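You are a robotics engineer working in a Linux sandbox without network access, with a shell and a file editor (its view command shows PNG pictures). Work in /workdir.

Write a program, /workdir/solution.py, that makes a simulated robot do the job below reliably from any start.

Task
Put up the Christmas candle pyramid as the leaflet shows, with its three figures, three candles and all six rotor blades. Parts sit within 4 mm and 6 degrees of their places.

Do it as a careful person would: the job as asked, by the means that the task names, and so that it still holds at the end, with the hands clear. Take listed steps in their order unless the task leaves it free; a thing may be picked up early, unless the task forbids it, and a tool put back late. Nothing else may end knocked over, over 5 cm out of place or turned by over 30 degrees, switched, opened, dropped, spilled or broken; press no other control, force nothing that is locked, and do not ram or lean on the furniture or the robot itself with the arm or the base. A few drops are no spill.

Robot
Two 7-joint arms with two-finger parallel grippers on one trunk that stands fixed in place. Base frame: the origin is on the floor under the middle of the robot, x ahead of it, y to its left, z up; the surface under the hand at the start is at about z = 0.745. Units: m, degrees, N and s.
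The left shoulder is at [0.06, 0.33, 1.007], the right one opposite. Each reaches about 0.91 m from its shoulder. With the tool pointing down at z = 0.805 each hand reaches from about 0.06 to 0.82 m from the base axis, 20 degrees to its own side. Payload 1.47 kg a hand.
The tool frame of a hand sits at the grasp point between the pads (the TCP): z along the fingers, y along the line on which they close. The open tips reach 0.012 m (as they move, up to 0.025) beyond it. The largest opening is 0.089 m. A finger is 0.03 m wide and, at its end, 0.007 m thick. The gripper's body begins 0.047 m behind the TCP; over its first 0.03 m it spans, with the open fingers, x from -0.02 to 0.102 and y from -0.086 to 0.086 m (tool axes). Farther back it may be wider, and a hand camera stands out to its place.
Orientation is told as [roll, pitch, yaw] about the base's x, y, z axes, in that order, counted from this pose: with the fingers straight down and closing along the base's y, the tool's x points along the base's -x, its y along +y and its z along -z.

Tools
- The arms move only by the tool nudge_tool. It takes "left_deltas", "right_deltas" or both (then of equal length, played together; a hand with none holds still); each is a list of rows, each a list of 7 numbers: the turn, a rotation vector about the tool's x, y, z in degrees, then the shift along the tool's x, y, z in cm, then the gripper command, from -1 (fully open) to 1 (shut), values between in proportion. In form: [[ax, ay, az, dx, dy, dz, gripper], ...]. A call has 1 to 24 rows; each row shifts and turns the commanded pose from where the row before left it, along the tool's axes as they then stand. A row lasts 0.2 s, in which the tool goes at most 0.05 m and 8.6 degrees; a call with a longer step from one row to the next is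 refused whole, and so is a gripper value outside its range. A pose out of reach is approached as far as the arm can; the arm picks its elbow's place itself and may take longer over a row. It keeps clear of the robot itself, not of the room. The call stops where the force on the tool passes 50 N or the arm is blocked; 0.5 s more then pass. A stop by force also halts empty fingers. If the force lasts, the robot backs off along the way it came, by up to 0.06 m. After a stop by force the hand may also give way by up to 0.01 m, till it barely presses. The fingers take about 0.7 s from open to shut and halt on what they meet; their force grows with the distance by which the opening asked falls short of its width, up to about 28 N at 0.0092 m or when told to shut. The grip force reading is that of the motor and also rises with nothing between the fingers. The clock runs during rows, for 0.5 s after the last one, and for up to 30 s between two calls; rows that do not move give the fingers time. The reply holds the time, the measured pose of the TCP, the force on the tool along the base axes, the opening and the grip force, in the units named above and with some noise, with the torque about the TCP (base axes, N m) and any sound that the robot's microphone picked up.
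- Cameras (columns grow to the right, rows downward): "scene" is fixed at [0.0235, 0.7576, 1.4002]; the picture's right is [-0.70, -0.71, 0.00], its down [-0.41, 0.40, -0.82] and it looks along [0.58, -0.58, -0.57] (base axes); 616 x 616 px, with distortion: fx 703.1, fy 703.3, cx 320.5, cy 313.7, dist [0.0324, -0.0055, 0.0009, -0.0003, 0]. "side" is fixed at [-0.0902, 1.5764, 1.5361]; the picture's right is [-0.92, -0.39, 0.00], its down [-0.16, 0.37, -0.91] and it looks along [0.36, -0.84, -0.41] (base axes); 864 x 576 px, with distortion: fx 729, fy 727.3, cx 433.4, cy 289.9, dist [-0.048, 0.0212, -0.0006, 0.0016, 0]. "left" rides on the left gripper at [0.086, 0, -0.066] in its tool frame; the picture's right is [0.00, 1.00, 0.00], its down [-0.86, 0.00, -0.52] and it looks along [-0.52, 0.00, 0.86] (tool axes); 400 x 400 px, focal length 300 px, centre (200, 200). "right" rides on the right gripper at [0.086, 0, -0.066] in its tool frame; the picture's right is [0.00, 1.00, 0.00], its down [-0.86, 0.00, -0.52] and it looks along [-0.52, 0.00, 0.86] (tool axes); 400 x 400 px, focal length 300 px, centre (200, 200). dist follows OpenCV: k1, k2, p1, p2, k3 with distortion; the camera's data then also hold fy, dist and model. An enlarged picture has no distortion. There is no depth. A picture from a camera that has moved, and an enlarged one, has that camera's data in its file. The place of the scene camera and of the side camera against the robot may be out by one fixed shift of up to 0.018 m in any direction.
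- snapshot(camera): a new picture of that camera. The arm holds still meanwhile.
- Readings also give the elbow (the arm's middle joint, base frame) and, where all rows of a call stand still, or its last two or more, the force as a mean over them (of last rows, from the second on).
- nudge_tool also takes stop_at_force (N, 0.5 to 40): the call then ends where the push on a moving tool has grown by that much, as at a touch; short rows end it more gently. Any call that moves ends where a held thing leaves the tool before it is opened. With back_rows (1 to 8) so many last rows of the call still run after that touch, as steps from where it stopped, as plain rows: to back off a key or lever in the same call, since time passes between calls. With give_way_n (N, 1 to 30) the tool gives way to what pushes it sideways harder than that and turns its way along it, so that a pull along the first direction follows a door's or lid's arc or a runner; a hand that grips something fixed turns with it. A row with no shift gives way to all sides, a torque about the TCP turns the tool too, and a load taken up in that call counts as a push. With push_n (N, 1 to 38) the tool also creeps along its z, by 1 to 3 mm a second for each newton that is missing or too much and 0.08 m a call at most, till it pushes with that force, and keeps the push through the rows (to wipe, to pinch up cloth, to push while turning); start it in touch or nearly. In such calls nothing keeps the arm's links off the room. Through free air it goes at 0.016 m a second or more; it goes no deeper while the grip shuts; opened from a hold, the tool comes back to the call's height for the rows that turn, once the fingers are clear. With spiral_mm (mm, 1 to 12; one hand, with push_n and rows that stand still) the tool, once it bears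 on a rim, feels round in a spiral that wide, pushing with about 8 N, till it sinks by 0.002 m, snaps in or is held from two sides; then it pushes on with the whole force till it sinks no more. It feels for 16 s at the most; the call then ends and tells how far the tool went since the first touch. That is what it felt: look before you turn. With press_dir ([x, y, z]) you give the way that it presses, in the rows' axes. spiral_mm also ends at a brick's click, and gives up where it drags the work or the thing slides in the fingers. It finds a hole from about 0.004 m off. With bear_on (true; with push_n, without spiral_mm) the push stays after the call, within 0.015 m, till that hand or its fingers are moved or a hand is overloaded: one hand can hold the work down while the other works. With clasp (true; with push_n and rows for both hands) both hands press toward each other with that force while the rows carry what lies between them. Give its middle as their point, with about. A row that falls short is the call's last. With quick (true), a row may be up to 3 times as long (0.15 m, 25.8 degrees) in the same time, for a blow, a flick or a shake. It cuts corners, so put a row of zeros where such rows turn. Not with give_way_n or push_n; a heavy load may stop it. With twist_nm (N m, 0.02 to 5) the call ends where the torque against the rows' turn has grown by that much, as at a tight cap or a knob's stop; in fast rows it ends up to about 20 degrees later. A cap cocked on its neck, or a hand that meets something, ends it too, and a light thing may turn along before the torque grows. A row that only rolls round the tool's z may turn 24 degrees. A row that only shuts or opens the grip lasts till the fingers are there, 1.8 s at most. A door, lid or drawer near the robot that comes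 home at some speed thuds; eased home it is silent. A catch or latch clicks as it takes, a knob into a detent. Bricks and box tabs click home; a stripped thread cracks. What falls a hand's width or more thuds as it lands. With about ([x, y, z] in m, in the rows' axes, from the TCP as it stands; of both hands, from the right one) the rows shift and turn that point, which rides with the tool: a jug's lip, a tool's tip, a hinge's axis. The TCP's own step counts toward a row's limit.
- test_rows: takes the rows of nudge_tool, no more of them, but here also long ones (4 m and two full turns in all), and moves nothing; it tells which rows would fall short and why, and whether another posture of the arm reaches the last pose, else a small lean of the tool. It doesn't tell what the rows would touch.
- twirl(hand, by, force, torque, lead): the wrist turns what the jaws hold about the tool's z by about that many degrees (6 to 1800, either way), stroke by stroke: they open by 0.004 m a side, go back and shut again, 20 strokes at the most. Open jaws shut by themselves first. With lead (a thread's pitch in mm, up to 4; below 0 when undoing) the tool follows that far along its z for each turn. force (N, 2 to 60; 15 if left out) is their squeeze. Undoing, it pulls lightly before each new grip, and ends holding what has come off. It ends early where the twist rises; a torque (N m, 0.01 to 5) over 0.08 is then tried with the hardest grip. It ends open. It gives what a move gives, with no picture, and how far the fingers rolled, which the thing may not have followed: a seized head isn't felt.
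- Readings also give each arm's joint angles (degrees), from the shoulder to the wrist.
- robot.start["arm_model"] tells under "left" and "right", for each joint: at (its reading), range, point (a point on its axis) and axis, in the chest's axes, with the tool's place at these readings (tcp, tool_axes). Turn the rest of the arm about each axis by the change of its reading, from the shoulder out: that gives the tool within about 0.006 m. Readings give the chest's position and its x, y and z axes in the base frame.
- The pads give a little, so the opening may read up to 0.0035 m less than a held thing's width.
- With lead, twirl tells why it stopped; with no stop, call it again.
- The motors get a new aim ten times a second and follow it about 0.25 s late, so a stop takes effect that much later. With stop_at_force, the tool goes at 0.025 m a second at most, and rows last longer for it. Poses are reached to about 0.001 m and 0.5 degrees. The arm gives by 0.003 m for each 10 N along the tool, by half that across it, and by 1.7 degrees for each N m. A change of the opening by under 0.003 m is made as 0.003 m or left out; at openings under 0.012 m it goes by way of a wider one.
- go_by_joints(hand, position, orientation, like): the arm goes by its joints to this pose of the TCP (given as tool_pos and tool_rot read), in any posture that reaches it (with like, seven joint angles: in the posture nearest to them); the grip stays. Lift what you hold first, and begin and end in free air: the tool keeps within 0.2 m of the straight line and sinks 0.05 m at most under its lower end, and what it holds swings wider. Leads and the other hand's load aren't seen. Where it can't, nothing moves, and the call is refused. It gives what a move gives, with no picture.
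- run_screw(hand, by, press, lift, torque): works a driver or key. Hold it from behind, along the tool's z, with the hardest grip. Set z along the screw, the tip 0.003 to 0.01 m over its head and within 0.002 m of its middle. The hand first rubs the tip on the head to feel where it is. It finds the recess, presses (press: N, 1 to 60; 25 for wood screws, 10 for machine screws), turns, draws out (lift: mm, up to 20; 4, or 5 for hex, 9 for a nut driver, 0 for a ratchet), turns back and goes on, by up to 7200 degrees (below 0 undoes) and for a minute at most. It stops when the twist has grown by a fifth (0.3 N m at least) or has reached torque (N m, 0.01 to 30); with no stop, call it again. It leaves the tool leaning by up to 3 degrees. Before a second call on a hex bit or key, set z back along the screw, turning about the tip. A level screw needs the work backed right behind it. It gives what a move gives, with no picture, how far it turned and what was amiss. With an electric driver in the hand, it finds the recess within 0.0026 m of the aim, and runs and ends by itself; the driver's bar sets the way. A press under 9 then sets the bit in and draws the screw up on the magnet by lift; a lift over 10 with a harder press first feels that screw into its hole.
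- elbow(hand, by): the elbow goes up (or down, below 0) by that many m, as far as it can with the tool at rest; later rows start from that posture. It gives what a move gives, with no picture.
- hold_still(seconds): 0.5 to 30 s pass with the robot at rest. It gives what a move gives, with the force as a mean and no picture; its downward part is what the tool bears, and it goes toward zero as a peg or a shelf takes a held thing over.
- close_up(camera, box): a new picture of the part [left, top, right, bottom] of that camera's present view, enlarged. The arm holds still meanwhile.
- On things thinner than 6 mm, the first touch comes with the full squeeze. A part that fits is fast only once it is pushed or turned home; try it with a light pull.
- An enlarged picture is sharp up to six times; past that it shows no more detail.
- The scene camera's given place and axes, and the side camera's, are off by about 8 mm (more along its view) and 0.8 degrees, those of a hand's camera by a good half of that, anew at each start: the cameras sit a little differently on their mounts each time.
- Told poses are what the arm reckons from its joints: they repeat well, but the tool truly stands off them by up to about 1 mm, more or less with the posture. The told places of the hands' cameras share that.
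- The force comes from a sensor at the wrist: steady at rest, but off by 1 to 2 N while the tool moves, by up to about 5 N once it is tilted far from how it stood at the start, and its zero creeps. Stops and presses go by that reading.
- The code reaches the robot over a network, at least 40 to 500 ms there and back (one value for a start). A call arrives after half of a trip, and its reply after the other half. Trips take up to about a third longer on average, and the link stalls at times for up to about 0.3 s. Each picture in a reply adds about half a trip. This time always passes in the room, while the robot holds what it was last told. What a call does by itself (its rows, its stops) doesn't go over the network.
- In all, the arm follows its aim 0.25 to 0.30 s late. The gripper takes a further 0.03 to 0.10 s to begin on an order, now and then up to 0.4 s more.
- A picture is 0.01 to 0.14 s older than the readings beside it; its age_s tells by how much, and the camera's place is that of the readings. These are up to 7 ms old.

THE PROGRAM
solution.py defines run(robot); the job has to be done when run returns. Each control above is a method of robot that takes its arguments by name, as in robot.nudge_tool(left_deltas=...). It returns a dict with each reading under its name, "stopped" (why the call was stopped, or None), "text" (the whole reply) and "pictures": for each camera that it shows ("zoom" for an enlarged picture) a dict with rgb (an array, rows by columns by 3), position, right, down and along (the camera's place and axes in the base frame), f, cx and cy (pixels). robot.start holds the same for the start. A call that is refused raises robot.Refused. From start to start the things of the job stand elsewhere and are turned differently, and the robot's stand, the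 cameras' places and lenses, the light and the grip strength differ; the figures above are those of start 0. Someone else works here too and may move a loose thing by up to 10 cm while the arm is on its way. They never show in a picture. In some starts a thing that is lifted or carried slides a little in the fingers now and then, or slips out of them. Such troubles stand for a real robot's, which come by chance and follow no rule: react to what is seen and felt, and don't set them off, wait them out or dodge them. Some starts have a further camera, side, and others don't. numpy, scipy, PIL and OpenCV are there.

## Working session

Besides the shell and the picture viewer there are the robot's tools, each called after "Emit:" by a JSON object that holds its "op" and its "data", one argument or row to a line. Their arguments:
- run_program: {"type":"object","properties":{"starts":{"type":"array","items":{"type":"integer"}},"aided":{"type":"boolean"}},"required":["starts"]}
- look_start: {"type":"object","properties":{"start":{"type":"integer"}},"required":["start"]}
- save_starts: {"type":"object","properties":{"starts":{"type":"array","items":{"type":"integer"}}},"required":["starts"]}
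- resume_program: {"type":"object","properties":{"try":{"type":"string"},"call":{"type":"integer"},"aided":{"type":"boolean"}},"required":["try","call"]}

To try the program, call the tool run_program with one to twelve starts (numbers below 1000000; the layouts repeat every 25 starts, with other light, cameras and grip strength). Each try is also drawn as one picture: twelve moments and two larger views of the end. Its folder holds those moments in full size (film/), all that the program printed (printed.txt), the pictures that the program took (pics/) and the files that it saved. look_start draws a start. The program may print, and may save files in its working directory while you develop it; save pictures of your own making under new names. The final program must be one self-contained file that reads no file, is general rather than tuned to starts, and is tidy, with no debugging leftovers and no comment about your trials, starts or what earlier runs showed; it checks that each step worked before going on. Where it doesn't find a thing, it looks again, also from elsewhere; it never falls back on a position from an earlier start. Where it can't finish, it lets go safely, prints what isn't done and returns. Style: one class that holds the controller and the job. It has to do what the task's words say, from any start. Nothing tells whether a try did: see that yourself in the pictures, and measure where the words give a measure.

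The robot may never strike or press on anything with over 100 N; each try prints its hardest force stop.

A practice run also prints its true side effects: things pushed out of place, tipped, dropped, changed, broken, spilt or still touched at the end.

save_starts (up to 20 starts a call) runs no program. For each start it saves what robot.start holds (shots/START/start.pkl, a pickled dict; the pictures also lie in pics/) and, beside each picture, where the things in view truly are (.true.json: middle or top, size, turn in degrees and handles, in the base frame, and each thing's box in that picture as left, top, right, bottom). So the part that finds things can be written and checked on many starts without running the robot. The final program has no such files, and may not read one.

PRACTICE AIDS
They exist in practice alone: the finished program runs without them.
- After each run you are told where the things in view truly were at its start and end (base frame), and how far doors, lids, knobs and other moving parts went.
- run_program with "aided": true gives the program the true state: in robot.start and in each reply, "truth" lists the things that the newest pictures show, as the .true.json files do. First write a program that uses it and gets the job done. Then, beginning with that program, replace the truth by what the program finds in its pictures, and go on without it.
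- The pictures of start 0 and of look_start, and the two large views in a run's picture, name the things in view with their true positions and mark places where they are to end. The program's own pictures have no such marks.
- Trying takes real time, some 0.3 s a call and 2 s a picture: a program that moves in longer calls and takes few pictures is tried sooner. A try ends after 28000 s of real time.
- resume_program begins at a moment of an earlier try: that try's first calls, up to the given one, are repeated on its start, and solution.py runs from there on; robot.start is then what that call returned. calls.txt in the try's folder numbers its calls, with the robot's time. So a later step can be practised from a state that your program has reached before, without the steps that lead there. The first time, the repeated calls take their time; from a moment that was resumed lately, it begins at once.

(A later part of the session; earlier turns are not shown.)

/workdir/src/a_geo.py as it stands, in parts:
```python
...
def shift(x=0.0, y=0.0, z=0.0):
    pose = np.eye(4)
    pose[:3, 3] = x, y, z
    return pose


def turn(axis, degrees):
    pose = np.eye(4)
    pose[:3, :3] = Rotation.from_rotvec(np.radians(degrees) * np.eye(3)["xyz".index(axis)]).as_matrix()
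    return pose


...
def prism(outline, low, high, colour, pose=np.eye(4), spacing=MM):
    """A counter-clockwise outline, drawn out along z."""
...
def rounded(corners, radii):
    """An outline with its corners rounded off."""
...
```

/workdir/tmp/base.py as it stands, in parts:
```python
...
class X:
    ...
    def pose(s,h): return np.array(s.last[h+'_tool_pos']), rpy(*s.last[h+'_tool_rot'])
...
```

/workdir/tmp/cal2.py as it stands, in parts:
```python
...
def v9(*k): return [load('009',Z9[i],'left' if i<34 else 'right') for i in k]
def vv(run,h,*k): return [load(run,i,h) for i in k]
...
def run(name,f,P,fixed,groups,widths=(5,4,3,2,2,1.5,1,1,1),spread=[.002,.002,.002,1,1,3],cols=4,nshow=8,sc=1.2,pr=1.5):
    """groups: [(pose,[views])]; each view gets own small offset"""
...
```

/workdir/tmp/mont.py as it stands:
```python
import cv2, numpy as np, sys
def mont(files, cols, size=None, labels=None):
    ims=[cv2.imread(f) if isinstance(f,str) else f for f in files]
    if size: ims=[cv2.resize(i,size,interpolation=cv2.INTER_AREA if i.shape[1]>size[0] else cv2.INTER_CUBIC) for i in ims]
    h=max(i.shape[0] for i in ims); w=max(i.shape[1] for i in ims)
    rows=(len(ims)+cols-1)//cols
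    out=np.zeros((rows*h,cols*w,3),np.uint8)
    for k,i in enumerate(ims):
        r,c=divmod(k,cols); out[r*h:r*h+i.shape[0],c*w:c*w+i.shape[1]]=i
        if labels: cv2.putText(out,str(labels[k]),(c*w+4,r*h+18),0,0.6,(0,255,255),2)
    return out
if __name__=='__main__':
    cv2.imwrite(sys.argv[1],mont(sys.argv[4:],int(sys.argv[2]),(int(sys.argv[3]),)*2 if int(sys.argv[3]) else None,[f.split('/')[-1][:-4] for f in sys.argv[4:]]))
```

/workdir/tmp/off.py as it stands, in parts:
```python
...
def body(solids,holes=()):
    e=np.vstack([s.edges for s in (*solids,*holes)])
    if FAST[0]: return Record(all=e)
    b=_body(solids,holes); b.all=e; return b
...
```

```bash
cd /workdir; cat tmp/off.py; echo ------; cat tmp/base.py; echo -----; cat tmp/kin.py; echo ------; cat tmp/cal2.py
```

```text
import sys,pickle,json,glob,time
sys.path.insert(0,'/workdir/tmp')
exec(open('/workdir/src/a_geo.py').read())
from mont import mont
R0=np.diag([-1.,1.,-1.])
def toolpose(st,h):
    T=shift(*st[h+'_tool_pos']); T[:3,:3]=Rotation.from_euler('xyz',st[h+'_tool_rot'],degrees=True).as_matrix()@R0; return T
def told(P):
    T=shift(*P['position']); T[:3,:3]=Rotation.from_matrix(np.stack([P['right'],P['down'],P['along']],1)).as_matrix(); return T
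def mkview(P,corr=np.eye(4)):
    rgb=P['rgb']
    return Record(rgb=rgb,tone=cv2.GaussianBlur(np.log(rgb.astype(np.float32)+25),(0,0),0.7),pose=told(P)@corr,f=P['f'],centre=np.array([P['cx'],P['cy']])-0.5,hand=[])
def draw(view,items,scale=2,others=()):
    im=cv2.resize(view.rgb[...,::-1],None,fx=scale,fy=scale,interpolation=cv2.INTER_CUBIC)
    for sh,pose in items:
        p,w=visible_edges(view,sh,pose,others,3000)
        for u in (project(view,p)+.5)*scale-.5: cv2.circle(im,tuple(np.round(u*8).astype(int)),6,(255,255,0),-1,cv2.LINE_AA,3)
    return im
NOM=shift(.086,0,-.066)@turn('y',-31.1)@turn('z',90)
_df=distance_field
def distance_field(outline):
    c=[]
    def f(a,b):
        if not c: c.append(_df(outline))
        return c[0](a,b)
    return f
FAST=[False]
_body=body
def body(solids,holes=()):
    e=np.vstack([s.edges for s in (*solids,*holes)])
    if FAST[0]: return Record(all=e)
    b=_body(solids,holes); b.all=e; return b
def pose6(P,k): return screw(np.array([P[k+'x']*MM,P[k+'y']*MM,P[k+'z']*MM,*np.radians([P[k+'a'],P[k+'b'],P[k+'c']])]))
def init6(P,k,v=(0,)*6): P.update({k+n:float(x) for n,x in zip('xyzabc',v)}); return [k+n for n in 'xyzabc']
def optimise(P,free,shapes,scene,widths=(6,4,3,2,1.5,1,1,1),prior=None,verbose=True):
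    """shapes: {name:(fn(P), keys)}; scene(P)->[(view,[(name,pose)..])]"""
    P0=dict(P); prior=prior or {}
    for w in widths:
        S={n:f(P) for n,f in shapes.items()}
        items=[]
        for vi,(v,bl) in enumerate(scene(P)):
            for bi,(n,pose) in enumerate(bl):
                sh=S[n]; e=sh.all; eye=v.pose[:3,3]; s=apply(inverse(pose),eye)-e[:,0]
                k=np.flatnonzero(np.sum(e[:,2]*s,1)*np.sum(e[:,3]*s,1)<=0)
                k=k[np.abs(sh.distance(e[k,0]))<.3*MM]
                pts=apply(pose,e[k,0]); ok=framed(v,project(v,pts)); k=k[ok]; pts=pts[ok]
                if len(k)==0: continue
                ok=~hidden(pts,eye,[(S[m],q) for m,q in bl]+v.hand); k=k[ok]; pts=pts[ok]
                if len(k)==0: continue
                px=project(v,pts); nm=unit(project(v,pts+1e-4*e[k,1]@pose[:3,:3].T)-px)[:,::-1]*[1,-1]
                R=int(3*w+1); t=edge_strength(v,px,nm,R); off=np.arange(-R,R+.01,.5)
                pull=t*np.exp(-.5*(off/w)**2); m=pull.sum(1)
                items.append((vi,bi,n,k,px,nm,pull@off/np.maximum(m,1e-9),m/(m+.5)))
        J=[]; FAST[0]=True
        for key in free:
            for d in (1e-3,-1e-3,1e-5):
                Q=dict(P); Q[key]+=d
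                S2={n:(f(Q) if key in f.keys else S[n]) for n,f in shapes.items()}
                if all(len(S2[n].all)==len(S[n].all) for n in S): break
            sc=scene(Q)
            J.append(np.concatenate([np.sum((project(sc[vi][0],apply(sc[vi][1][bi][1],S2[n].all[k,0]))-px)*nm,1)/d for vi,bi,n,k,px,nm,r,m in items]))
        FAST[0]=False
        J=np.array(J).T; r=np.concatenate([i[6] for i in items]); m=np.concatenate([i[7] for i in items])/10
        lam=np.array([1/prior.get(k,3)**2 for k in free]); cur=np.array([P[k]-P0[k] for k in free])
        H=(J.T*m)@J+np.diag(lam); st=np.linalg.solve(H,(J.T*m)@r-lam*cur)
        if w<=2: st*=1.4
        for k,s in zip(free,st): P[k]+=s
        if verbose: print('w',w,'n',len(r),'sup %.2f rms %.2f'%(m.mean()*10,np.sqrt((m*r*r).sum()/m.sum())),'maxstep %.3f'%np.abs(st).max())
    sd=np.sqrt(np.diag(np.linalg.inv(H)))
    return dict(zip(free,sd))
class Spy(dict):
    def __getitem__(s,k): s.used.add(k); return dict.__getitem__(s,k)
def shapefn(f,P):
    s=Spy(P); s.used=set(); f(s); f.keys=s.used; return f
def show(P,sd,keys=None): print(' '.join('%s=%.2f(%.2f)'%(k,P[k],sd[k]) for k in (keys or sd)))
def tipz(gap): return 0.059098+np.sqrt(.055**2-(gap/2-.008997)**2)-.15+.061
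def fposes(gap): return [turn('z',a)@shift(0,-gap/2,tipz(gap))@turn('x',90) for a in (0,180)]
------
import numpy as np, pickle
from scipy.spatial.transform import Rotation as Rot
R0=np.diag([-1.,1.,-1.])
def rpy(r,p,y): return Rot.from_euler('xyz',[r,p,y],degrees=True).as_matrix()@R0
class X:
    def __init__(s,robot):
        s.r=robot; s.last=robot.start; s.g={'left':-1,'right':-1}; s.log=[]
    def pose(s,h): return np.array(s.last[h+'_tool_pos']), rpy(*s.last[h+'_tool_rot'])
    def move(s,h,p,R=None,g=None,step=0.04,**kw):
        p0,Ra=s.pose(h); p=np.array(p,float)
        if R is None: R=Ra
        if g is not None: s.g[h]=g
        rv=Rot.from_matrix(Ra.T@R).as_rotvec()
        n=int(max(1,np.ceil(np.linalg.norm(p-p0)/step),np.ceil(np.degrees(np.linalg.norm(rv))/8)))
        rows=[]
        for i in range(n):
            Ri=Ra@Rot.from_rotvec(rv*i/n).as_matrix()
            rows.append([*np.degrees(rv/n),*(100*Ri.T@(p-p0)/n),s.g[h]])
        rows=[[float(v) for v in r] for r in rows]
        for i in range(0,n,24):
            s.last=s.r.nudge_tool(**{h+'_deltas':rows[i:i+24]},**kw)
        q,Q=s.pose(h)
        print('move',h,np.round(p,4),'err',np.round((q-p)*1000,1),np.round(np.degrees(Rot.from_matrix(Q@R.T).as_rotvec()),2),s.last['stopped'],s.last[h+'_joint angles'])
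        return s.last
    def keep(s,r,key,tag):
        P=r['pictures'][key]; d=dict(P); d['tag']=tag
        d['state']={k:v for k,v in s.last.items() if k not in('pictures','truth','text')}
        s.log.append(d); return d
    def snap(s,h,tag=''):
        return s.keep(s.r.snapshot(camera=h),h,tag)
    def zoom(s,h,pt,size,tag=''):
        p,R=s.pose(h)
        if h in('left','right'):
            c=p+R@[0.086,0,-0.066]; ax=np.array([R@[0,1,0],R@[-.855,0,-.519],R@[-.519,0,.855]]); f=300;cx=cy=200;W=400
        v=ax@(np.array(pt)-c); u=v[:2]/v[2]*f+[cx,cy]; hw=max(34,size/2/v[2]*f)
        u=np.clip(u,hw,W-hw)
        return s.keep(s.r.close_up(camera=h,box=[int(u[0]-hw),int(u[1]-hw),int(u[0]-hw)+int(2*hw),int(u[1]-hw)+int(2*hw)]),'zoom',tag)
    def view(s,h,pt,dist,R,off=(0,-0.15)):
        # put pt at normalised image position off
        ax=np.array([R@[0,1,0],R@[-.855,0,-.519],R@[-.519,0,.855]])
        d=ax.T@[off[0],off[1],1]; d/=np.linalg.norm(d)
        return np.array(pt)-d*dist-R@[0.086,0,-0.066]
    def save(s): pickle.dump(s.log,open('log.pkl','wb'))
-----
def axis_turns(axis, angles):
    K=np.array([[0,-axis[2],axis[1]],[axis[2],0,-axis[0]],[-axis[1],axis[0],0]])
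    return np.eye(3)+np.sin(angles)[:,None,None]*K+(1-np.cos(angles))[:,None,None]*(K@K)
class Kin:
    def __init__(s,start,h):
        m=start['arm_model'][h]; s.at=np.radians(m['at']); s.rng=np.radians(m['range'])
        s.pt=np.array(m['point'])+start['chest position']; s.ax=np.array(m['axis']); s.ax/=np.linalg.norm(s.ax,axis=1)[:,None]
        s.tcp=np.array(m['tcp'])+start['chest position']; s.R=np.array(m['tool_axes']).T
    def fk(s,q):
        q=np.atleast_2d(q); n=len(q); R=np.tile(np.eye(3),(n,1,1)); t=np.zeros((n,3)); P=[];A=[]
        for j in range(7):
            P.append(R@s.pt[j]+t); A.append(R@s.ax[j])
            R=R@axis_turns(s.ax[j],q[:,j]-s.at[j]); t=P[-1]-R@s.pt[j]
        return R@s.tcp+t,R@s.R,np.stack(P,1),np.stack(A,1)
    def ik(s,p,R,q,it=60):
        q=np.array(q,float); lo=s.rng[:,0]+.1; hi=s.rng[:,1]-.1
        for i in range(it):
            c,C,P,A=s.fk(q)
            e=np.concatenate([p-c,.25*Rot.from_matrix(R@C.transpose(0,2,1)).as_rotvec()],1)
            J=np.concatenate([np.cross(A,c[:,None]-P),.25*A],2)
            dq=(J@np.linalg.solve(J.transpose(0,2,1)@J+np.eye(6)*(1e-3 if i<it-15 else 1e-5),e[...,None]))[...,0]
            q=np.clip(q+dq*np.minimum(1,.4/np.abs(dq).max(1,keepdims=True).clip(1e-9)),lo,hi)
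        return q,np.linalg.norm(e,axis=1)
def goto(x,h,p,R):
    k=Kin(x.r.start,h); p=np.array(p,float)
    d=p-k.pt[0]; az=np.arctan2(d[1],d[0])*k.ax[0,2]
    seeds=np.array([[az,.3,0,1.5,j5,j6,j7] for j7 in(-2.5,-1.2,0,1.2,2.5) for j5 in(-1.2,0,1.2) for j6 in (0.2,1.2)])
    q,e=k.ik(p,R,seeds)
    cur=np.radians(x.last[h+'_joint angles'])
    cost=e*1e4+np.abs(q[:,2])*2+0.2*np.abs(q-cur).sum(1)+.3*np.abs(q[:,4])
    b=np.argmin(cost)
    rot=Rot.from_matrix(R@R0).as_euler('xyz',degrees=True)
    t0=x.last['t']
    try: x.last=x.r.go_by_joints(hand=h,position=p.tolist(),orientation=rot.tolist(),like=np.degrees(q[b]).tolist())
    except x.r.Refused as ex: print('REFUSED',ex,e[b]); return False
    c,C=x.pose(h)
    print('goto',h,p.round(3),'ikerr %.4f'%e[b],np.degrees(q[b]).round(0),x.last[h+'_joint angles'],'err',((c-p)*1e3).round(1),np.round(np.degrees(Rot.from_matrix(C@R.T).as_rotvec()),2),'dt %.1f'%(x.last['t']-t0),x.last['stopped'], 'fk',((k.fk(np.radians(x.last[h+'_joint angles']))[0][0]-c)*1e3).round(1))
    return True
def lookpose(eye,target,up=(0,0,1)):
    a=np.array(target,float)-eye; a/=np.linalg.norm(a)
    d=np.array(up,float); d=-(d-a*(a@d)); d/=np.linalg.norm(d); r=np.cross(d,a)
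    C=np.array([[0,1,0],[-.855,0,-.519],[-.519,0,.855]]).T
    R=Rot.from_matrix(np.stack([r,d,a],1)@C.T).as_matrix()
    return np.array(eye)-R@[.086,0,-.066],R
------
exec(open('/workdir/tmp/off.py').read())
import os
C=pickle.load(open('tmp/cal1.pkl','rb'))
def load(run,n,h):
    f=f'runs/{run}_start0/pics/{n:03d}_zoom'; d=json.load(open(f+'.json')); d['rgb']=cv2.imread(f+'.png')[...,::-1].copy()
    v=mkview(d,pose6(C,h)); v.name=f'{run}/{n}'; return v
def zs(run): return sorted(int(f[-12:-9]) for f in glob.glob(f'runs/{run}_start0/pics/*zoom.png'))
Z9=zs('009')
def v9(*k): return [load('009',Z9[i],'left' if i<34 else 'right') for i in k]
def vv(run,h,*k): return [load(run,i,h) for i in k]
S=.6*MM
def plinth(d):
    H=d['H']
    s=[lathe([(0,0),(d['R'],0),(d['R'],H),(0,H)],'dark',spacing=2*MM),
       lathe([(0,H-1),(d['wr'],H-1),(d['wr'],d['wz']),(d['pr'],d['wz']),(d['pr'],d['pz1']),(d['pr2'],d['pz']),(0,d['pz'])],'brass',spacing=S)]
    s+=[lathe([(0,H-1),(d['sr'],H-1),(d['sr'],d['sz']),(d['cr'],d['sz']),(d['cr'],d['cz']),(d['cr1'],d['cz']),(d['cr2'],d['cz2']),(d['cr2'],d['cf']),(0,d['cf'])],'brass',shift(*polar(d['cR']*MM,a+d['ca'])),spacing=S) for a in (0,120,240)]
    h=[lathe([(0,d['hf']),(d['hr'],d['hf']),(d['hr'],d['hz']),(d['hr2'],H),(d['hr2']+1e-3,H+1),(0,H+1)],'',shift(*polar(d['hR']*MM,a+d['ca']+60)),spacing=S) for a in (0,120,240)]
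    return body(s,h)
def turntable(d):
    H=d['H']
    return body([lathe([(0,0),(d['R'],0),(d['R'],H),(d['br'],H),(d['br'],d['T']),(d['r1'],d['T']),(d['r2'],d['z2']),(d['r2'],d['f']),(0,d['f'])],'pale',spacing=S)],
      [lathe([(0,d['hf']),(d['hr'],d['hf']),(d['hr'],d['hz']),(d['hr2'],H),(d['hr2']+1e-3,H+1),(0,H+1)],'',shift(*polar(d['hR']*MM,a+90)),spacing=S) for a in (0,120,240)])
def prof(d,n,col='x'): return body([lathe([(0,d['z0'])]+[(d['r%d'%i],d['z%d'%i]) for i in range(n)]+[(0,d['z%d'%(n-1)])],col,spacing=S)])
def hub(d):
    H=d['H']
    return body([lathe([(0,0),(d['R'],0),(d['R'],H),(d['r0'],H),(d['r1'],d['z1']),(d['r2'],d['z2']),(d['r2'],d['z3']),(d['r4'],d['z4']),(0,d['z4'])],'red',spacing=S)],
       [prism(box(d['a0'],d['a1'],-d['w'],d['w']),d['f'],H,'',turn('z',a),spacing=S) for a in range(0,360,60)])
def yoke(d):
    H=d['H']
    s=[lathe([(d['hr'],0),(d['R'],0),(d['R'],H),(d['hr'],H),(d['hr'],0)],'dark',spacing=S)]
    for a in (90,210,330):
        s+=[lathe([(d['er'],0),(d['eR'],0),(d['eR'],H),(d['er'],H),(d['er'],0)],'dark',shift(*polar(d['L']*MM,a)),spacing=S),prism(box(9,d['L']-5,-d['w'],d['w']),0,H,'dark',turn('z',a),spacing=S)]
    return body(s)
def blade(d):
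    vane=prism(rounded([(d['x0'],-d['w0']),(d['x1'],-d['w1']),(d['x1'],d['w1']),(d['x0'],d['w0'])],[d['q0'],d['q1'],d['q1'],d['q0']]),-d['t'],d['t'],'pale',shift(0,0,d['vz']*MM)@turn('x',d['roll']),spacing=S)
    return body([vane,prism(box(d['b0'],d['b1'],-d['bw'],d['bw']),0,d['bh'],'pale',spacing=S),
       prism([(-d['tx'],0.5),(-d['tx'],-d['tl']+d['c']),(-d['tx']+d['c'],-d['tl']),(d['tx']-d['c'],-d['tl']),(d['tx'],-d['tl']+d['c']),(d['tx'],0.5)],-d['ty'],d['ty'],'pale',turn('x',90),spacing=S)])
def pl(pairs): 
    return {k:v for i,(r,z) in enumerate(pairs) for k,v in (('r%d'%i,r),('z%d'%i,z))}
def run(name,f,P,fixed,groups,widths=(5,4,3,2,2,1.5,1,1,1),spread=[.002,.002,.002,1,1,3],cols=4,nshow=8,sc=1.2,pr=1.5):
    """groups: [(pose,[views])]; each view gets own small offset"""
    f=shapefn(f,P); free=[k for k in P if k not in fixed]; dims=list(free); sh=f(P); items=[]; prior={k:pr for k in dims}
    for gi,(pose,views) in enumerate(groups):
        if widths: pose,s=fit(views,sh,pose,spread); print('init',s,pose[:3,3].round(4))
        free+=init6(P,'G%d'%gi); last=None
        for v in views:
            if last is None or norm(last[:3,3]-v.pose[:3,3])>.003:
                key='V%d'%len(items); k=init6(P,key); free+=k; prior.update(zip(k,[.4,.4,.4,.08,.08,.08]))
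            last=v.pose; items.append((gi,pose,v,key))
    def scene(P):
        out=[]
        for gi,pose,v,key in items:
            v=Record(**vars(v)); v.pose=v.pose@pose6(P,key); out.append((v,[('s',pose@pose6(P,'G%d'%gi))]))
        return out
    if widths:
        sd=optimise(P,free,{'s':f},scene,widths,prior,verbose=False); show(P,sd,dims)
        print('view offsets',[np.round([P[k+n] for n in 'xyzabc'],2).tolist() for k in dict.fromkeys(i[3] for i in items)])
        for gi,(pose,_) in enumerate(groups):
            q=[i[1] for i in items if i[0]==gi][0]@pose6(P,'G%d'%gi); print('pose',q[:3,3].round(4),Rotation.from_matrix(q[:3,:3]).as_euler('xyz',degrees=True).round(1))
    sh=f(P); ims=[draw(v,[(sh,bl[0][1])],sc) for v,bl in scene(P)]
    pickle.dump({k:P[k] for k in P if k[0] not in 'GV'},open(f'tmp/dim_{name}.pkl','wb'))
    return ims[:nshow]
if __name__=='__main__':
    ims=[]
    ims+=run('plinth',plinth,dict(R=95,H=16,wr=10,wz=17.5,pr=3.5,pz1=25,pr2=2.4,pz=26.5,sr=14,sz=17,cr=9.3,cz=31,cr1=8.4,cr2=7.3,cz2=30,cf=18,cR=77,ca=90,hf=6,hr=3.8,hz=15,hr2=4.8,hR=65),['ca','R'],[(shift(.703,.133,.745)@turn('z',-60),vv('008','left',45,55,56,58,46,47,48,50,51,52,53,57,59,62,65))],nshow=4)
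    ims+=run('turntable',turntable,dict(R=48,H=12,br=10.5,T=34,r1=6.3,r2=5.2,z2=33,f=14,hf=3,hr=3.2,hz=11,hr2=4.2,hR=31),['R'],[(shift(.616,.346,.751)@turn('z',-89+180),v9(16,17,18,19)+vv('005','left',8,30))],nshow=2)
    ims+=run('hub',hub,dict(R=28,H=15,r0=6,r1=5.5,z1=27,r2=7.5,z2=31,z3=38,r4=2,z4=47,a0=14,a1=22.5,w=2.8,f=4),['R'],[(shift(.521,.337,.751)@turn('z',-89),v9(20,22,21)+vv('005','left',4,28))],nshow=2)
    cv2.imwrite('tmp/a.png',mont(ims,4))
```

```bash
cd /workdir; cat tmp/cal3.py; echo -----; cat tmp/e4.py; echo ----; cat tmp/mont.py; ls shots/0 shots/0/pics; cat shots/0/pics/000_scene.true.json | head -c 3000
```

```text
exec(open('/workdir/tmp/cal2.py').read().split("if __name__")[0])
ims=[]
def lying(c,yaw,tilt,half):
    return shift(*c)@turn('z',yaw)@turn('y',tilt)@shift(0,0,-half)
ims+=run('yoke',yoke,dict(H=8,hr=5.5,R=13.5,er=4,eR=9.5,L=66,w=7),['H','L'],[(shift(.5615+.016,.464,.751)@turn('z',-89) if 0 else shift(.5445,.4635,.751)@turn('z',-89),v9(23,24,25)+vv('005','left',11))],nshow=1,spread=[.006,.004,.002,1,1,3])
ims+=run('shaft',lambda d:prof(d,7),pl([(4,0),(5,1),(5,112),(4,113),(2.5,113.01),(2.5,121.5),(1.2,123)]),['z0','r0','z1','r1','z4'],[(shift(.7105,.3265,.751),v9(26,27,28,29)+vv('005','left',18,19,20))],nshow=4)[3:]
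ims+=run('pillar',lambda d:prof(d,19),pl([(3,0),(4,1),(4,10),(7,10.01),(7,22),(5,25),(7.2,28),(5.6,31),(6.8,50),(7,64),(6.5,80),(5.4,95),(7,99),(4.8,102),(7,105),(7,117),(4,117.01),(4,126),(3,127)]),['z0','r0','z1','r1','r2','z2','z8','z9','z10'],[(shift(.7095,.3868,.752),v9(30,31,32,33)+vv('005','left',23,24,25))],nshow=4)[1:]
ims+=run('fir',lambda d:prof(d,13),pl([(2.2,0),(3,.8),(3,8),(9,8.01),(9,11),(3.6,11.01),(3.6,16),(12.5,16.01),(7.4,29),(11.2,29.01),(5.5,41.5),(8.6,41.51),(.8,60)]),['z0'],[(lying([.408,-.131,.756],180,94,.03),v9(43)+vv('005','right',45)),(lying([.444,-.197,.757],178,111,.03),v9(44)+vv('005','right',47))],spread=[.002,.002,.002,3,3,3])[1:3]
ims+=run('snow',lambda d:prof(d,19),pl([(2.2,0),(3,.8),(3,8),(9,8.01),(9,11),(7,11.01),(11.4,15.5),(11.4,26),(7,31),(8,32.5),(6,34),(8.6,37),(8.6,43),(6,46),(9,46.01),(9,47.5),(5.8,47.51),(6,58),(5,58.01)]),['z0'],[(lying([.438,-.006,.756],183,94,.029),v9(45)+vv('005','right',43))],spread=[.002,.002,.002,3,3,3])
cv2.imwrite('tmp/a.png',mont(ims,5))
-----
def tp(x,h,v):
    p,R=x.pose(h); return p+R@np.array(v)
def tilt(az,pitch):
    return Rot.from_euler('z',az,degrees=True).as_matrix()@Rot.from_euler('y',-pitch,degrees=True).as_matrix()@rpy(0,0,180)
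def run(robot):
  x=X(robot)
  try:
    T=robot.start['truth']
    def g(n): return [np.array(t['centre']) for t in T if n in t['name']]
    def grip(h,gg): x.move(h,x.pose(h)[0],g=gg); print('gap',x.last[h+'_finger_gap'],x.last[h+'_gripper_force'],x.last[h+'_ft_force'])
    goto(x,'right',[0.42,-0.3,1.05],rpy(0,0,-90))
    goto(x,'left',[0.45,0.25,1.05],rpy(0,0,90))
    goto(x,'left',[0.5,0.25,1.0],tilt(0,30))
    goto(x,'right',[0.5,-0.35,1.0],tilt(0,30))
    goto(x,'right',[0.6,-0.42,0.9],tilt(0,50))
    goto(x,'left',[0.55,0.1,0.95],tilt(-20,50))
    for h in ('left','right'):
        for gg in (-1,0.2):
            grip(h,gg); gap=x.last[h+'_finger_gap']
            for sgn in (-1,1): x.zoom(h,tp(x,h,[0,sgn*(gap/2+.003),0.008]),0.05,('finger',h,gg,sgn))
    def show(h,o,name,c,az,pt,dz,op,size,side):
        R=tilt(az,pt); p=c+[0,0,dz]-R[:,2]*0.018
        grip(h,op)
        up=np.array([p[0],p[1],max(0.97,p[2]+.12)])
        if not goto(x,h,up,R): return
        x.move(h,p,R); grip(h,1); print(name,'held')
        x.move(h,p+[0,0,.03],step=.005); x.move(h,up); x.zoom(h,tp(x,h,[0,0,.02]),0.07,(name,'own'))
        rel=R.T@(c-p)
        R2=tilt(0,pt); W=np.array([.55,0.1*side,1.02])
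        if not goto(x,h,W-R2@rel,R2): return
        x.zoom(o,W,size,(name,'side'))
        if name=='pillar':
            for d in (-.04,0,.04): x.zoom(o,W+[0,0,d],.05,(name,'side'))
        R3=Rot.from_euler('x',-45*side,degrees=True).as_matrix()@R2
        if name in('hub','turntable','blade'):
            x.move(h,W-R3@rel,R3); x.zoom(o,W,size,(name,'under')); x.move(h,W-R2@rel,R2)
        goto(x,h,up,R); x.move(h,p+[0,0,.02],R); x.move(h,p+[0,0,.0005],R,step=.002,stop_at_force=8); print(x.last[h+'_ft_force']); grip(h,op); x.move(h,up,R)
    def station(o,side):
        p,R=lookpose(np.array([.55,0.1*side-.3*side,1.02]),[.55,.1*side,1.02])
        R=Rot.from_euler('x',-12*side,degrees=True).as_matrix()@R; p=np.array([.55,-.2*side,1.02])-R@[.086,0,-.066]
        goto(x,o,p,tilt(60*side,50)); x.move(o,p,R,g=-1)
    goto(x,'left',[0.5,0.3,1.05],tilt(0,30))
    station('right',1)
    pil=min(g('pillar'),key=lambda c:c[1])
    show('left','right','pillar',pil,0,20,.048,.3,.14,1)
    show('left','right','shaft',g('shaft')[0],0,20,.045,.3,.14,1)
    show('left','right','turntable',g('turntable')[0],0,15,.007,0,.11,1)
    show('left','right','hub',g('hub')[0],0,15,.008,.2,.07,1)
    x.move('right',[0.5,-0.3,1.05],tilt(60,50)); goto(x,'right',[0.5,-0.35,1.05],tilt(0,30))
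    station('left',-1)
    show('right','left','candle',g('candle')[0],90,10,.015,.4,.07,-1)
    b=min(g('blade'),key=lambda c:c[0])
    show('right','left','blade',b+[0,.04,0],90,15,.004,.6,.2,-1)
  finally:
    x.save()
----
import cv2, numpy as np, sys
def mont(files, cols, size=None, labels=None):
    ims=[cv2.imread(f) if isinstance(f,str) else f for f in files]
    if size: ims=[cv2.resize(i,size,interpolation=cv2.INTER_AREA if i.shape[1]>size[0] else cv2.INTER_CUBIC) for i in ims]
    h=max(i.shape[0] for i in ims); w=max(i.shape[1] for i in ims)
    rows=(len(ims)+cols-1)//cols
    out=np.zeros((rows*h,cols*w,3),np.uint8)
    for k,i in enumerate(ims):
        r,c=divmod(k,cols); out[r*h:r*h+i.shape[0],c*w:c*w+i.shape[1]]=i
        if labels: cv2.putText(out,str(labels[k]),(c*w+4,r*h+18),0,0.6,(0,255,255),2)
    return out
if __name__=='__main__':
    cv2.imwrite(sys.argv[1],mont(sys.argv[4:],int(sys.argv[2]),(int(sys.argv[3]),)*2 if int(sys.argv[3]) else None,[f.split('/')[-1][:-4] for f in sys.argv[4:]]))
shots/0:
pics
start.pkl

shots/0/pics:
000_left.json
000_left.png
000_left.true.json
000_right.json
000_right.png
000_right.true.json
000_scene.json
000_scene.png
000_scene.true.json
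000_side.json
000_side.png
000_side.true.json
{"time_s": 0.0, "things": [{"name": "pyramid plinth", "centre": [0.703, 0.133, 0.76], "size": [0.19, 0.19, 0.031], "yaw": 0.0, "tilt": 0, "foot_top_z": [0.745, 0.776], "box": [238, 276, 357, 353]}, {"name": "turntable", "centre": [0.616, 0.346, 0.768], "size": [0.096, 0.096, 0.034], "yaw": -89.0, "tilt": 0, "foot_top_z": [0.751, 0.785], "box": [190, 375, 262, 429]}, {"name": "wooden snowman", "centre": [0.438, -0.006, 0.756], "size": [0.023, 0.023, 0.058], "yaw": 93.0, "tilt": 94, "foot_top_z": [0.74, 0.772], "box": [471, 335, 507, 361]}, {"name": "wooden fir", "centre": [0.408, -0.131, 0.756], "size": [0.025, 0.025, 0.06], "yaw": 89.0, "tilt": 94, "foot_top_z": [0.738, 0.773], "box": [533, 309, 567, 331]}, {"name": "wooden fir", "centre": [0.444, -0.197, 0.757], "size": [0.025, 0.025, 0.06], "yaw": 88.0, "tilt": 111, "foot_top_z": [0.732, 0.782], "box": [538, 281, 565, 309]}, {"name": "slim red candle", "centre": [0.624, 0.014, 0.772], "size": [0.014, 0.014, 0.055], "yaw": -27.0, "tilt": 0, "foot_top_z": [0.745, 0.8], "box": [380, 275, 390, 310]}, {"name": "turned pillar", "centre": [0.707, 0.509, 0.815], "size": [0.014, 0.014, 0.127], "yaw": -89.0, "tilt": 0, "foot_top_z": [0.752, 0.879], "box": [57, 352, 87, 428]}, {"name": "slim red candle", "centre": [0.528, -0.03, 0.778], "size": [0.014, 0.014, 0.055], "yaw": 7.0, "tilt": 0, "foot_top_z": [0.751, 0.806], "box": [443, 285, 457, 320]}, {"name": "turned pillar", "centre": [0.708, 0.449, 0.815], "size": [0.014, 0.014, 0.127], "yaw": -89.0, "tilt": 0, "foot_top_z": [0.752, 0.879], "box": [102, 331, 128, 404]}, {"name": "slim red candle", "centre": [0.682, -0.113, 0.778], "size": [0.014, 0.014, 0.055], "yaw": -160.0, "tilt": 0, "foot_top_z": [0.751, 0.806], "box": [409, 241,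 413, 264]}, {"name": "turned pillar", "centre": [0.708, 0.389, 0.815], "size": [0.014, 0.014, 0.127], "yaw": -89.0, "tilt": 0, "foot_top_z": [0.752, 0.879], "box": [144, 310, 165, 383]}, {"name": "pyramid shaft", "centre": [0.709, 0.329, 0.812], "size": [0.01, 0.01, 0.123], "yaw": -89.0, "tilt": 0, "foot_top_z": [0.751, 0.874], "box": [184, 296, 199, 364]}, {"name": "three-armed yoke", "centre": [0.562, 0.465, 0.755], "size": [0.136, 0.118, 0.008], "yaw": -89.0, "tilt": 0, "foot_top_z": [0.751, 0.759], "box": [143, 441, 248, 535]}, {"name": "rotor hub", "centre": [0.521, 0.337, 0.774], "size": [0.056, 0.056, 0.047], "yaw": -89.0, "tilt": 0, "foot_top_z": [0.751, 0.798], "box": [256, 410, 300, 454]}, {"name": "rotor blade", "centre": [0.734, -0.044, 0.755], "size": [0.101, 0.036, 0.028], "yaw": 36.0, "tilt": 29, "foot_top_z": [0.725, 0.786], "box": [331, 256, 383, 268]}, {"name": "rotor blade", "centre": [0.755, -0.207, 0.755], "size": [0.101, 0.036, 0.028], "yaw": -9.0, "tilt": 34, "foot_top_z": [0.723, 0.788], "box": [414, 226, 429, 238]}]}
```

View /workdir/start0/pics/000_scene.png

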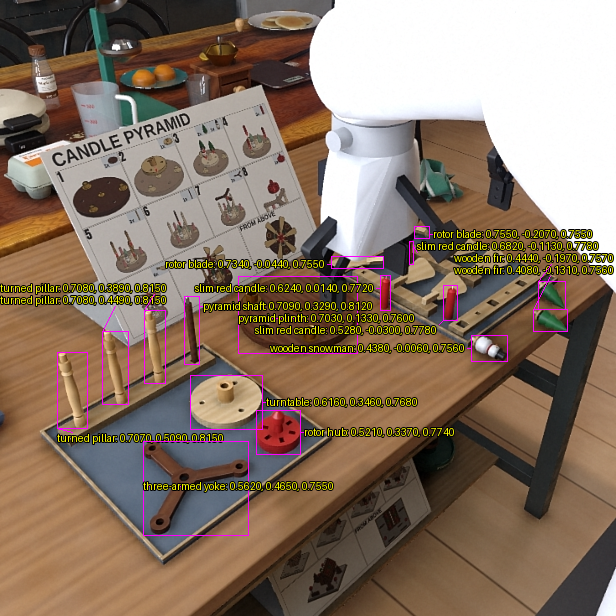

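```bash
cd /workdir; ls runs/*/pics | head -150 | tr '\n' ' '; python3 tmp/mont.py tmp/a.png 4 400 runs/010_start20/pics/{139,141,137,096}_zoom.png runs/005_start0/pics/{036,038,040,034}_zoom.png
```

```text
runs/002_start1/pics: 000_left.json 000_left.png 000_right.json 000_right.png 000_scene.json 000_scene.png 000_side.json 000_side.png  runs/004_start0/pics: 000_left.json 000_left.png 000_right.json 000_right.png 000_scene.json 000_scene.png 000_side.json 000_side.png 001_zoom.json 001_zoom.png 002_zoom.json 002_zoom.png 003_zoom.json 003_zoom.png 004_zoom.json 004_zoom.png 005_zoom.json 005_zoom.png 006_zoom.json 006_zoom.png 007_zoom.json 007_zoom.png 008_zoom.json 008_zoom.png  runs/005_start0/pics: 000_left.json 000_left.png 000_right.json 000_right.png 000_scene.json 000_scene.png 000_side.json 000_side.png 003_left.json 003_left.png 004_zoom.json 004_zoom.png 007_left.json 007_left.png 008_zoom.json 008_zoom.png 010_left.json 010_left.png 011_zoom.json 011_zoom.png 014_left.json 014_left.png 015_zoom.json 015_zoom.png 017_left.json 017_left.png 018_zoom.json 018_zoom.png 019_zoom.json 019_zoom.png 020_zoom.json 020_zoom.png 022_left.json 022_left.png 023_zoom.json 023_zoom.png 024_zoom.json 024_zoom.png 025_zoom.json 025_zoom.png 028_zoom.json 028_zoom.png 030_zoom.json 030_zoom.png 034_zoom.json 034_zoom.png 036_zoom.json 036_zoom.png 038_zoom.json 038_zoom.png 040_zoom.json 040_zoom.png 043_zoom.json 043_zoom.png 045_zoom.json 045_zoom.png 047_zoom.json 047_zoom.png  runs/006_start0/pics: 000_left.json 000_left.png 000_right.json 000_right.png 000_scene.json 000_scene.png 000_side.json 000_side.png 007_zoom.json 007_zoom.png  runs/007_start0/pics: 000_left.json 000_left.png 000_right.json 000_right.png 000_scene.json 000_scene.png 000_side.json 000_side.png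 011_zoom.json 011_zoom.png 012_zoom.json 012_zoom.png 016_zoom.json 016_zoom.png 019_zoom.json 019_zoom.png 023_zoom.json 023_zoom.png 028_zoom.json 028_zoom.png 029_zoom.json 029_zoom.png 030_left.json 030_left.png 033_zoom.json 033_zoom.png 034_left.json 034_left.png 038_zoom.json 038_zoom.png 039_left.json 039_left.png 042_zoom.json 042_zoom.png 043_left.json 043_left.png  runs/008_start0/pics: 000_left.json 000_left.png 000_right.json 
```

View /workdir/tmp/a.png

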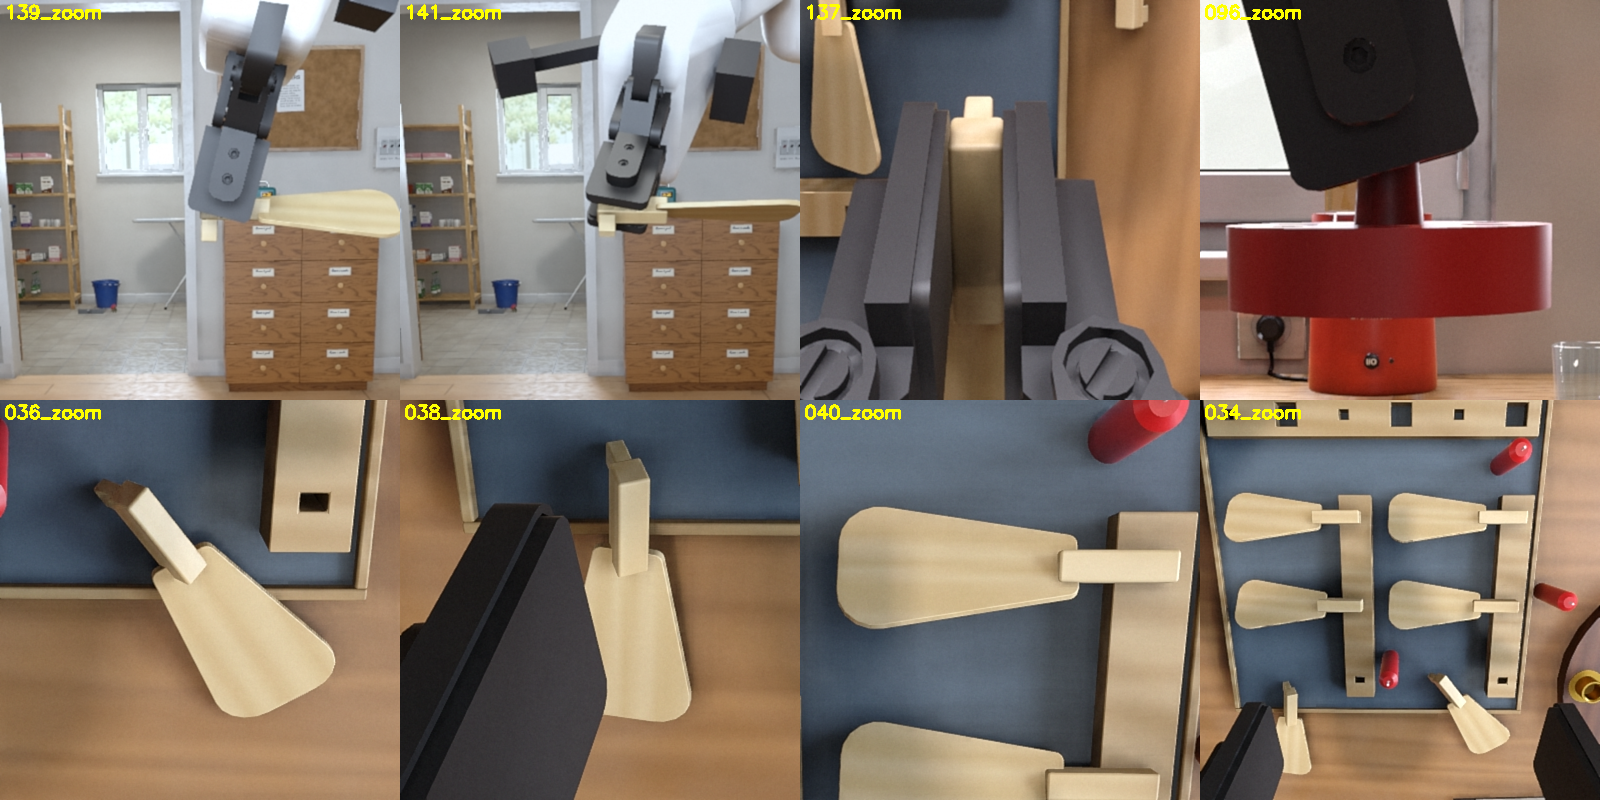

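```bash
cd /workdir; cat > tmp/cal4.py <<'EOF'
exec(open('/workdir/tmp/cal2.py').read().split("if __name__")[0])
def onplane(v,px,z):
    d=v.pose[:3,:3]@np.r_[(np.array(px)-v.centre)/v.f,1]; return v.pose[:3,3]+d*(z-v.pose[2,3])/d[2]
v=vv('005','right',40)[0]
for px in [(379,165),(260,165),(38,165),(277,165)]: print(onplane(v,px,.772).round(4))
v=vv('005','right',36)[0]
for px in [(140,90),(198,175),(300,290),(100,90)]: print(onplane(v,px,.762).round(4))
v=vv('005','right',38)[0]
for px in [(235,65),(235,170),(240,320),(218,45)]: print(onplane(v,px,.762).round(4))
cv2.imwrite('tmp/a.png',mont([v.rgb[...,::-1] for v in v9(*range(34,43))],5,(320,320),list(range(34,43))))
EOF
python3 tmp/cal4.py
```

```text
[ 0.5659 -0.0127  0.772 ]
[ 0.5659 -0.0481  0.772 ]
[ 0.5661 -0.1144  0.772 ]
[ 0.5659 -0.043   0.772 ]
[ 0.6962 -0.0683  0.762 ]
[ 0.7236 -0.0498  0.762 ]
[ 0.7628 -0.016   0.762 ]
[ 0.6963 -0.0801  0.762 ]
[ 0.7093 -0.2     0.762 ]
[ 0.7434 -0.2028  0.762 ]
[ 0.7959 -0.2054  0.762 ]
[ 0.7031 -0.2045  0.762 ]
```

View /workdir/tmp/a.png

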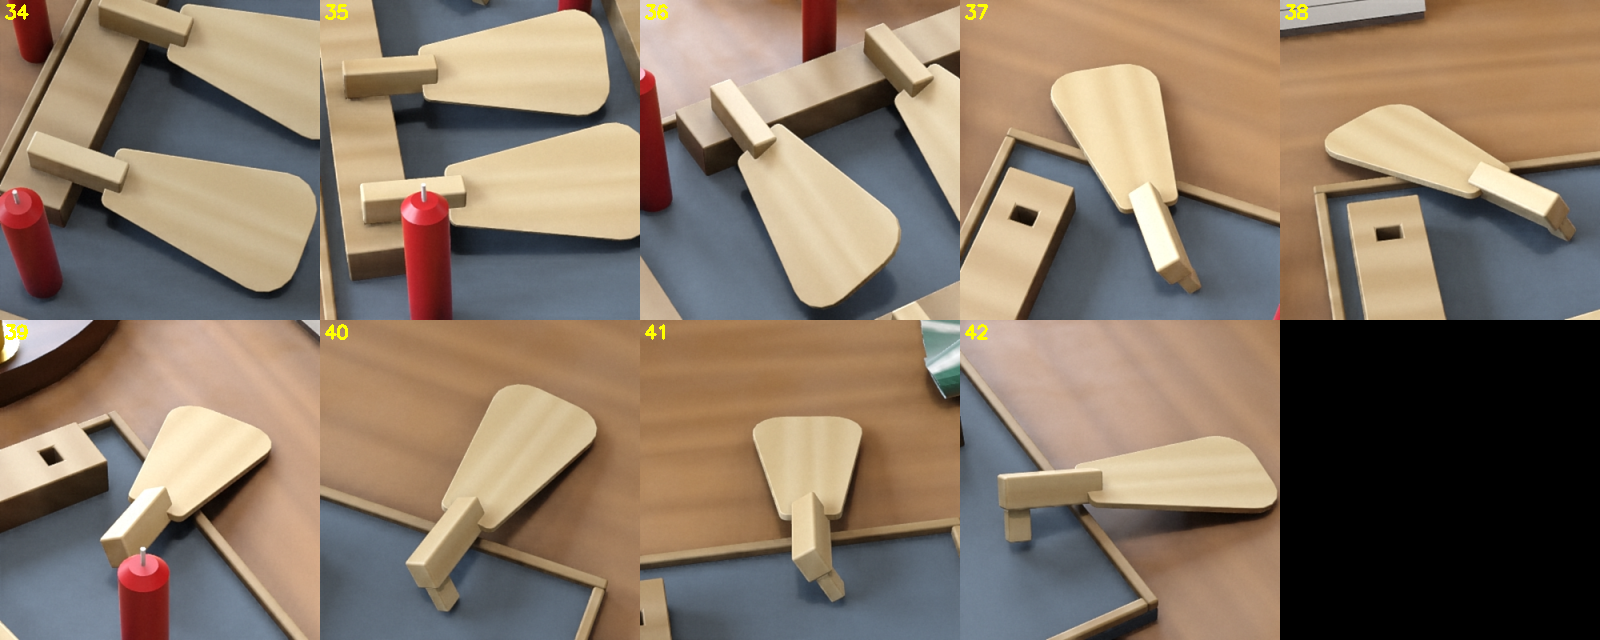

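```bash
cd /workdir; cat > tmp/cal4.py <<'EOF'
exec(open('/workdir/tmp/cal2.py').read().split("if __name__")[0])
def blade(d):
    vane=prism(rounded([(d['x0'],-d['w0']),(d['x1'],-d['w1']),(d['x1'],d['w1']),(d['x0'],d['w0'])],[d['q0'],d['q1'],d['q1'],d['q0']]),-d['t'],d['t'],'pale',shift(0,0,d['vz']*MM)@turn('x',d['roll']),spacing=S)
    return body([vane,prism(box(d['b0'],d['b1'],-d['bw'],d['bw']),0,d['bh'],'pale',spacing=S),
       prism(box(-d['tx'],d['tx'],-d['ty'],d['ty']),-d['tl'],.5,'pale',spacing=S)])
P=dict(x0=24.3,x1=95.5,w0=11,w1=23,q0=3,q1=11,t=1.5,vz=5,roll=34,b0=-6,b1=29.4,bw=4.5,bh=10,tx=4,ty=2.5,tl=10)
ims=run('blade',blade,P,[],[
 (shift(.5659,-.0187,.762)@turn('z',-90)@turn('y',3),vv('005','right',40)),
 (shift(.6405,-.0187+.009,.762)@turn('z',-90+7)@turn('y',3),v9(34,35,36)),
 (shift(.699,-.069,.757)@turn('z',37)@turn('y',3)@turn('x',-29),v9(37,38,39)+vv('005','right',36)),
 (shift(.715,-.203,.757)@turn('z',-5)@turn('y',3)@turn('x',-34),v9(40,41,42)+vv('005','right',38))][2:],spread=[.003,.003,.002,5,4,4],nshow=12,sc=1,widths=(4,3,2,2,1.5,1.5,1,1,1,1))
cv2.imwrite('tmp/a.png',mont(ims,4))
EOF
python3 tmp/cal4.py
```

```text
init 0.546703 [ 0.7007 -0.0718  0.7629]
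init 0.4925176 [ 0.7141 -0.2024  0.7632]
x0=24.10(0.21) x1=96.19(0.27) w0=10.14(0.06) w1=23.09(0.09) q0=3.06(0.54) q1=12.22(0.23) t=0.99(0.04) vz=5.17(0.12) roll=32.23(0.28) b0=-4.91(0.15) b1=29.75(0.19) bw=4.35(0.03) bh=10.35(0.09) tx=3.95(0.11) ty=2.36(0.07) tl=11.02(0.17)
view offsets [[-0.09, 0.12, 0.03, -0.03, -0.01, 0.0], [0.09, -0.01, -0.05, 0.0, 0.02, -0.01], [-0.07, 0.11, 0.01, -0.02, -0.02, -0.02], [0.08, 0.3, -0.01, -0.06, 0.01, 0.03], [-0.09, 0.36, 0.05, -0.08, -0.04, -0.01], [0.17, -0.01, 0.02, -0.02, 0.04, 0.02], [0.03, -0.07, 0.01, 0.01, 0.01, -0.03], [0.16, 0.34, -0.02, -0.09, 0.03, -0.0]]
pose [ 0.6999 -0.0724  0.7628] [-27.3  11.6  36.1]
pose [ 0.7118 -0.2024  0.7642] [-32.3  12.6  -8.9]
```

View /workdir/tmp/a.png

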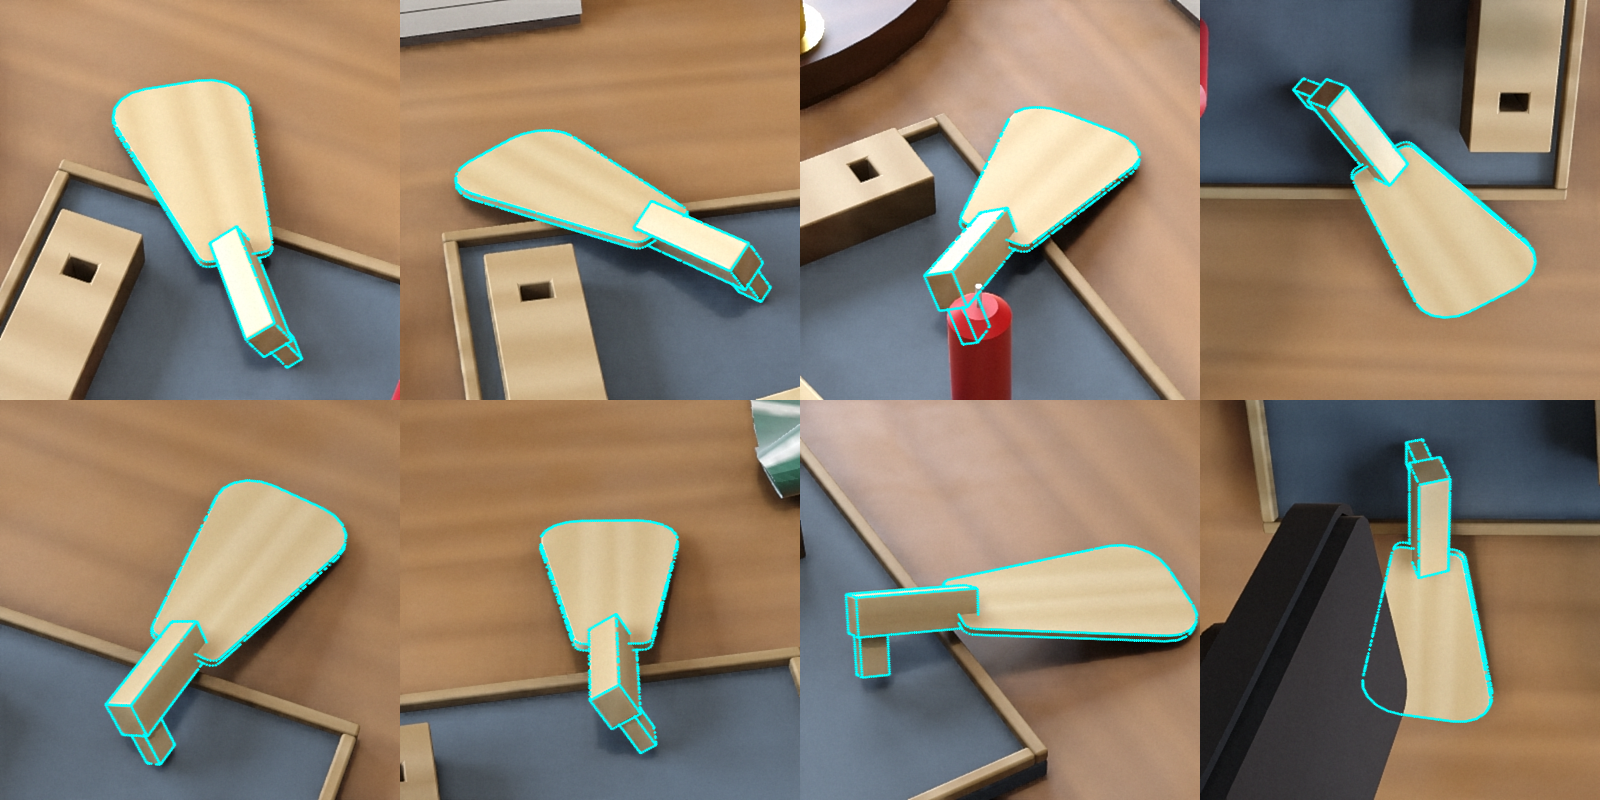

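```bash
cd /workdir; python3 tmp/mont.py tmp/a.png 4 400 runs/010_start20/pics/{036,037,038,039,057,075,098,122}_zoom.png;  python3 tmp/mont.py tmp/b.png 3 520 runs/005_start0/pics/{043,045,047}_zoom.png
```

```text
(no output)
```

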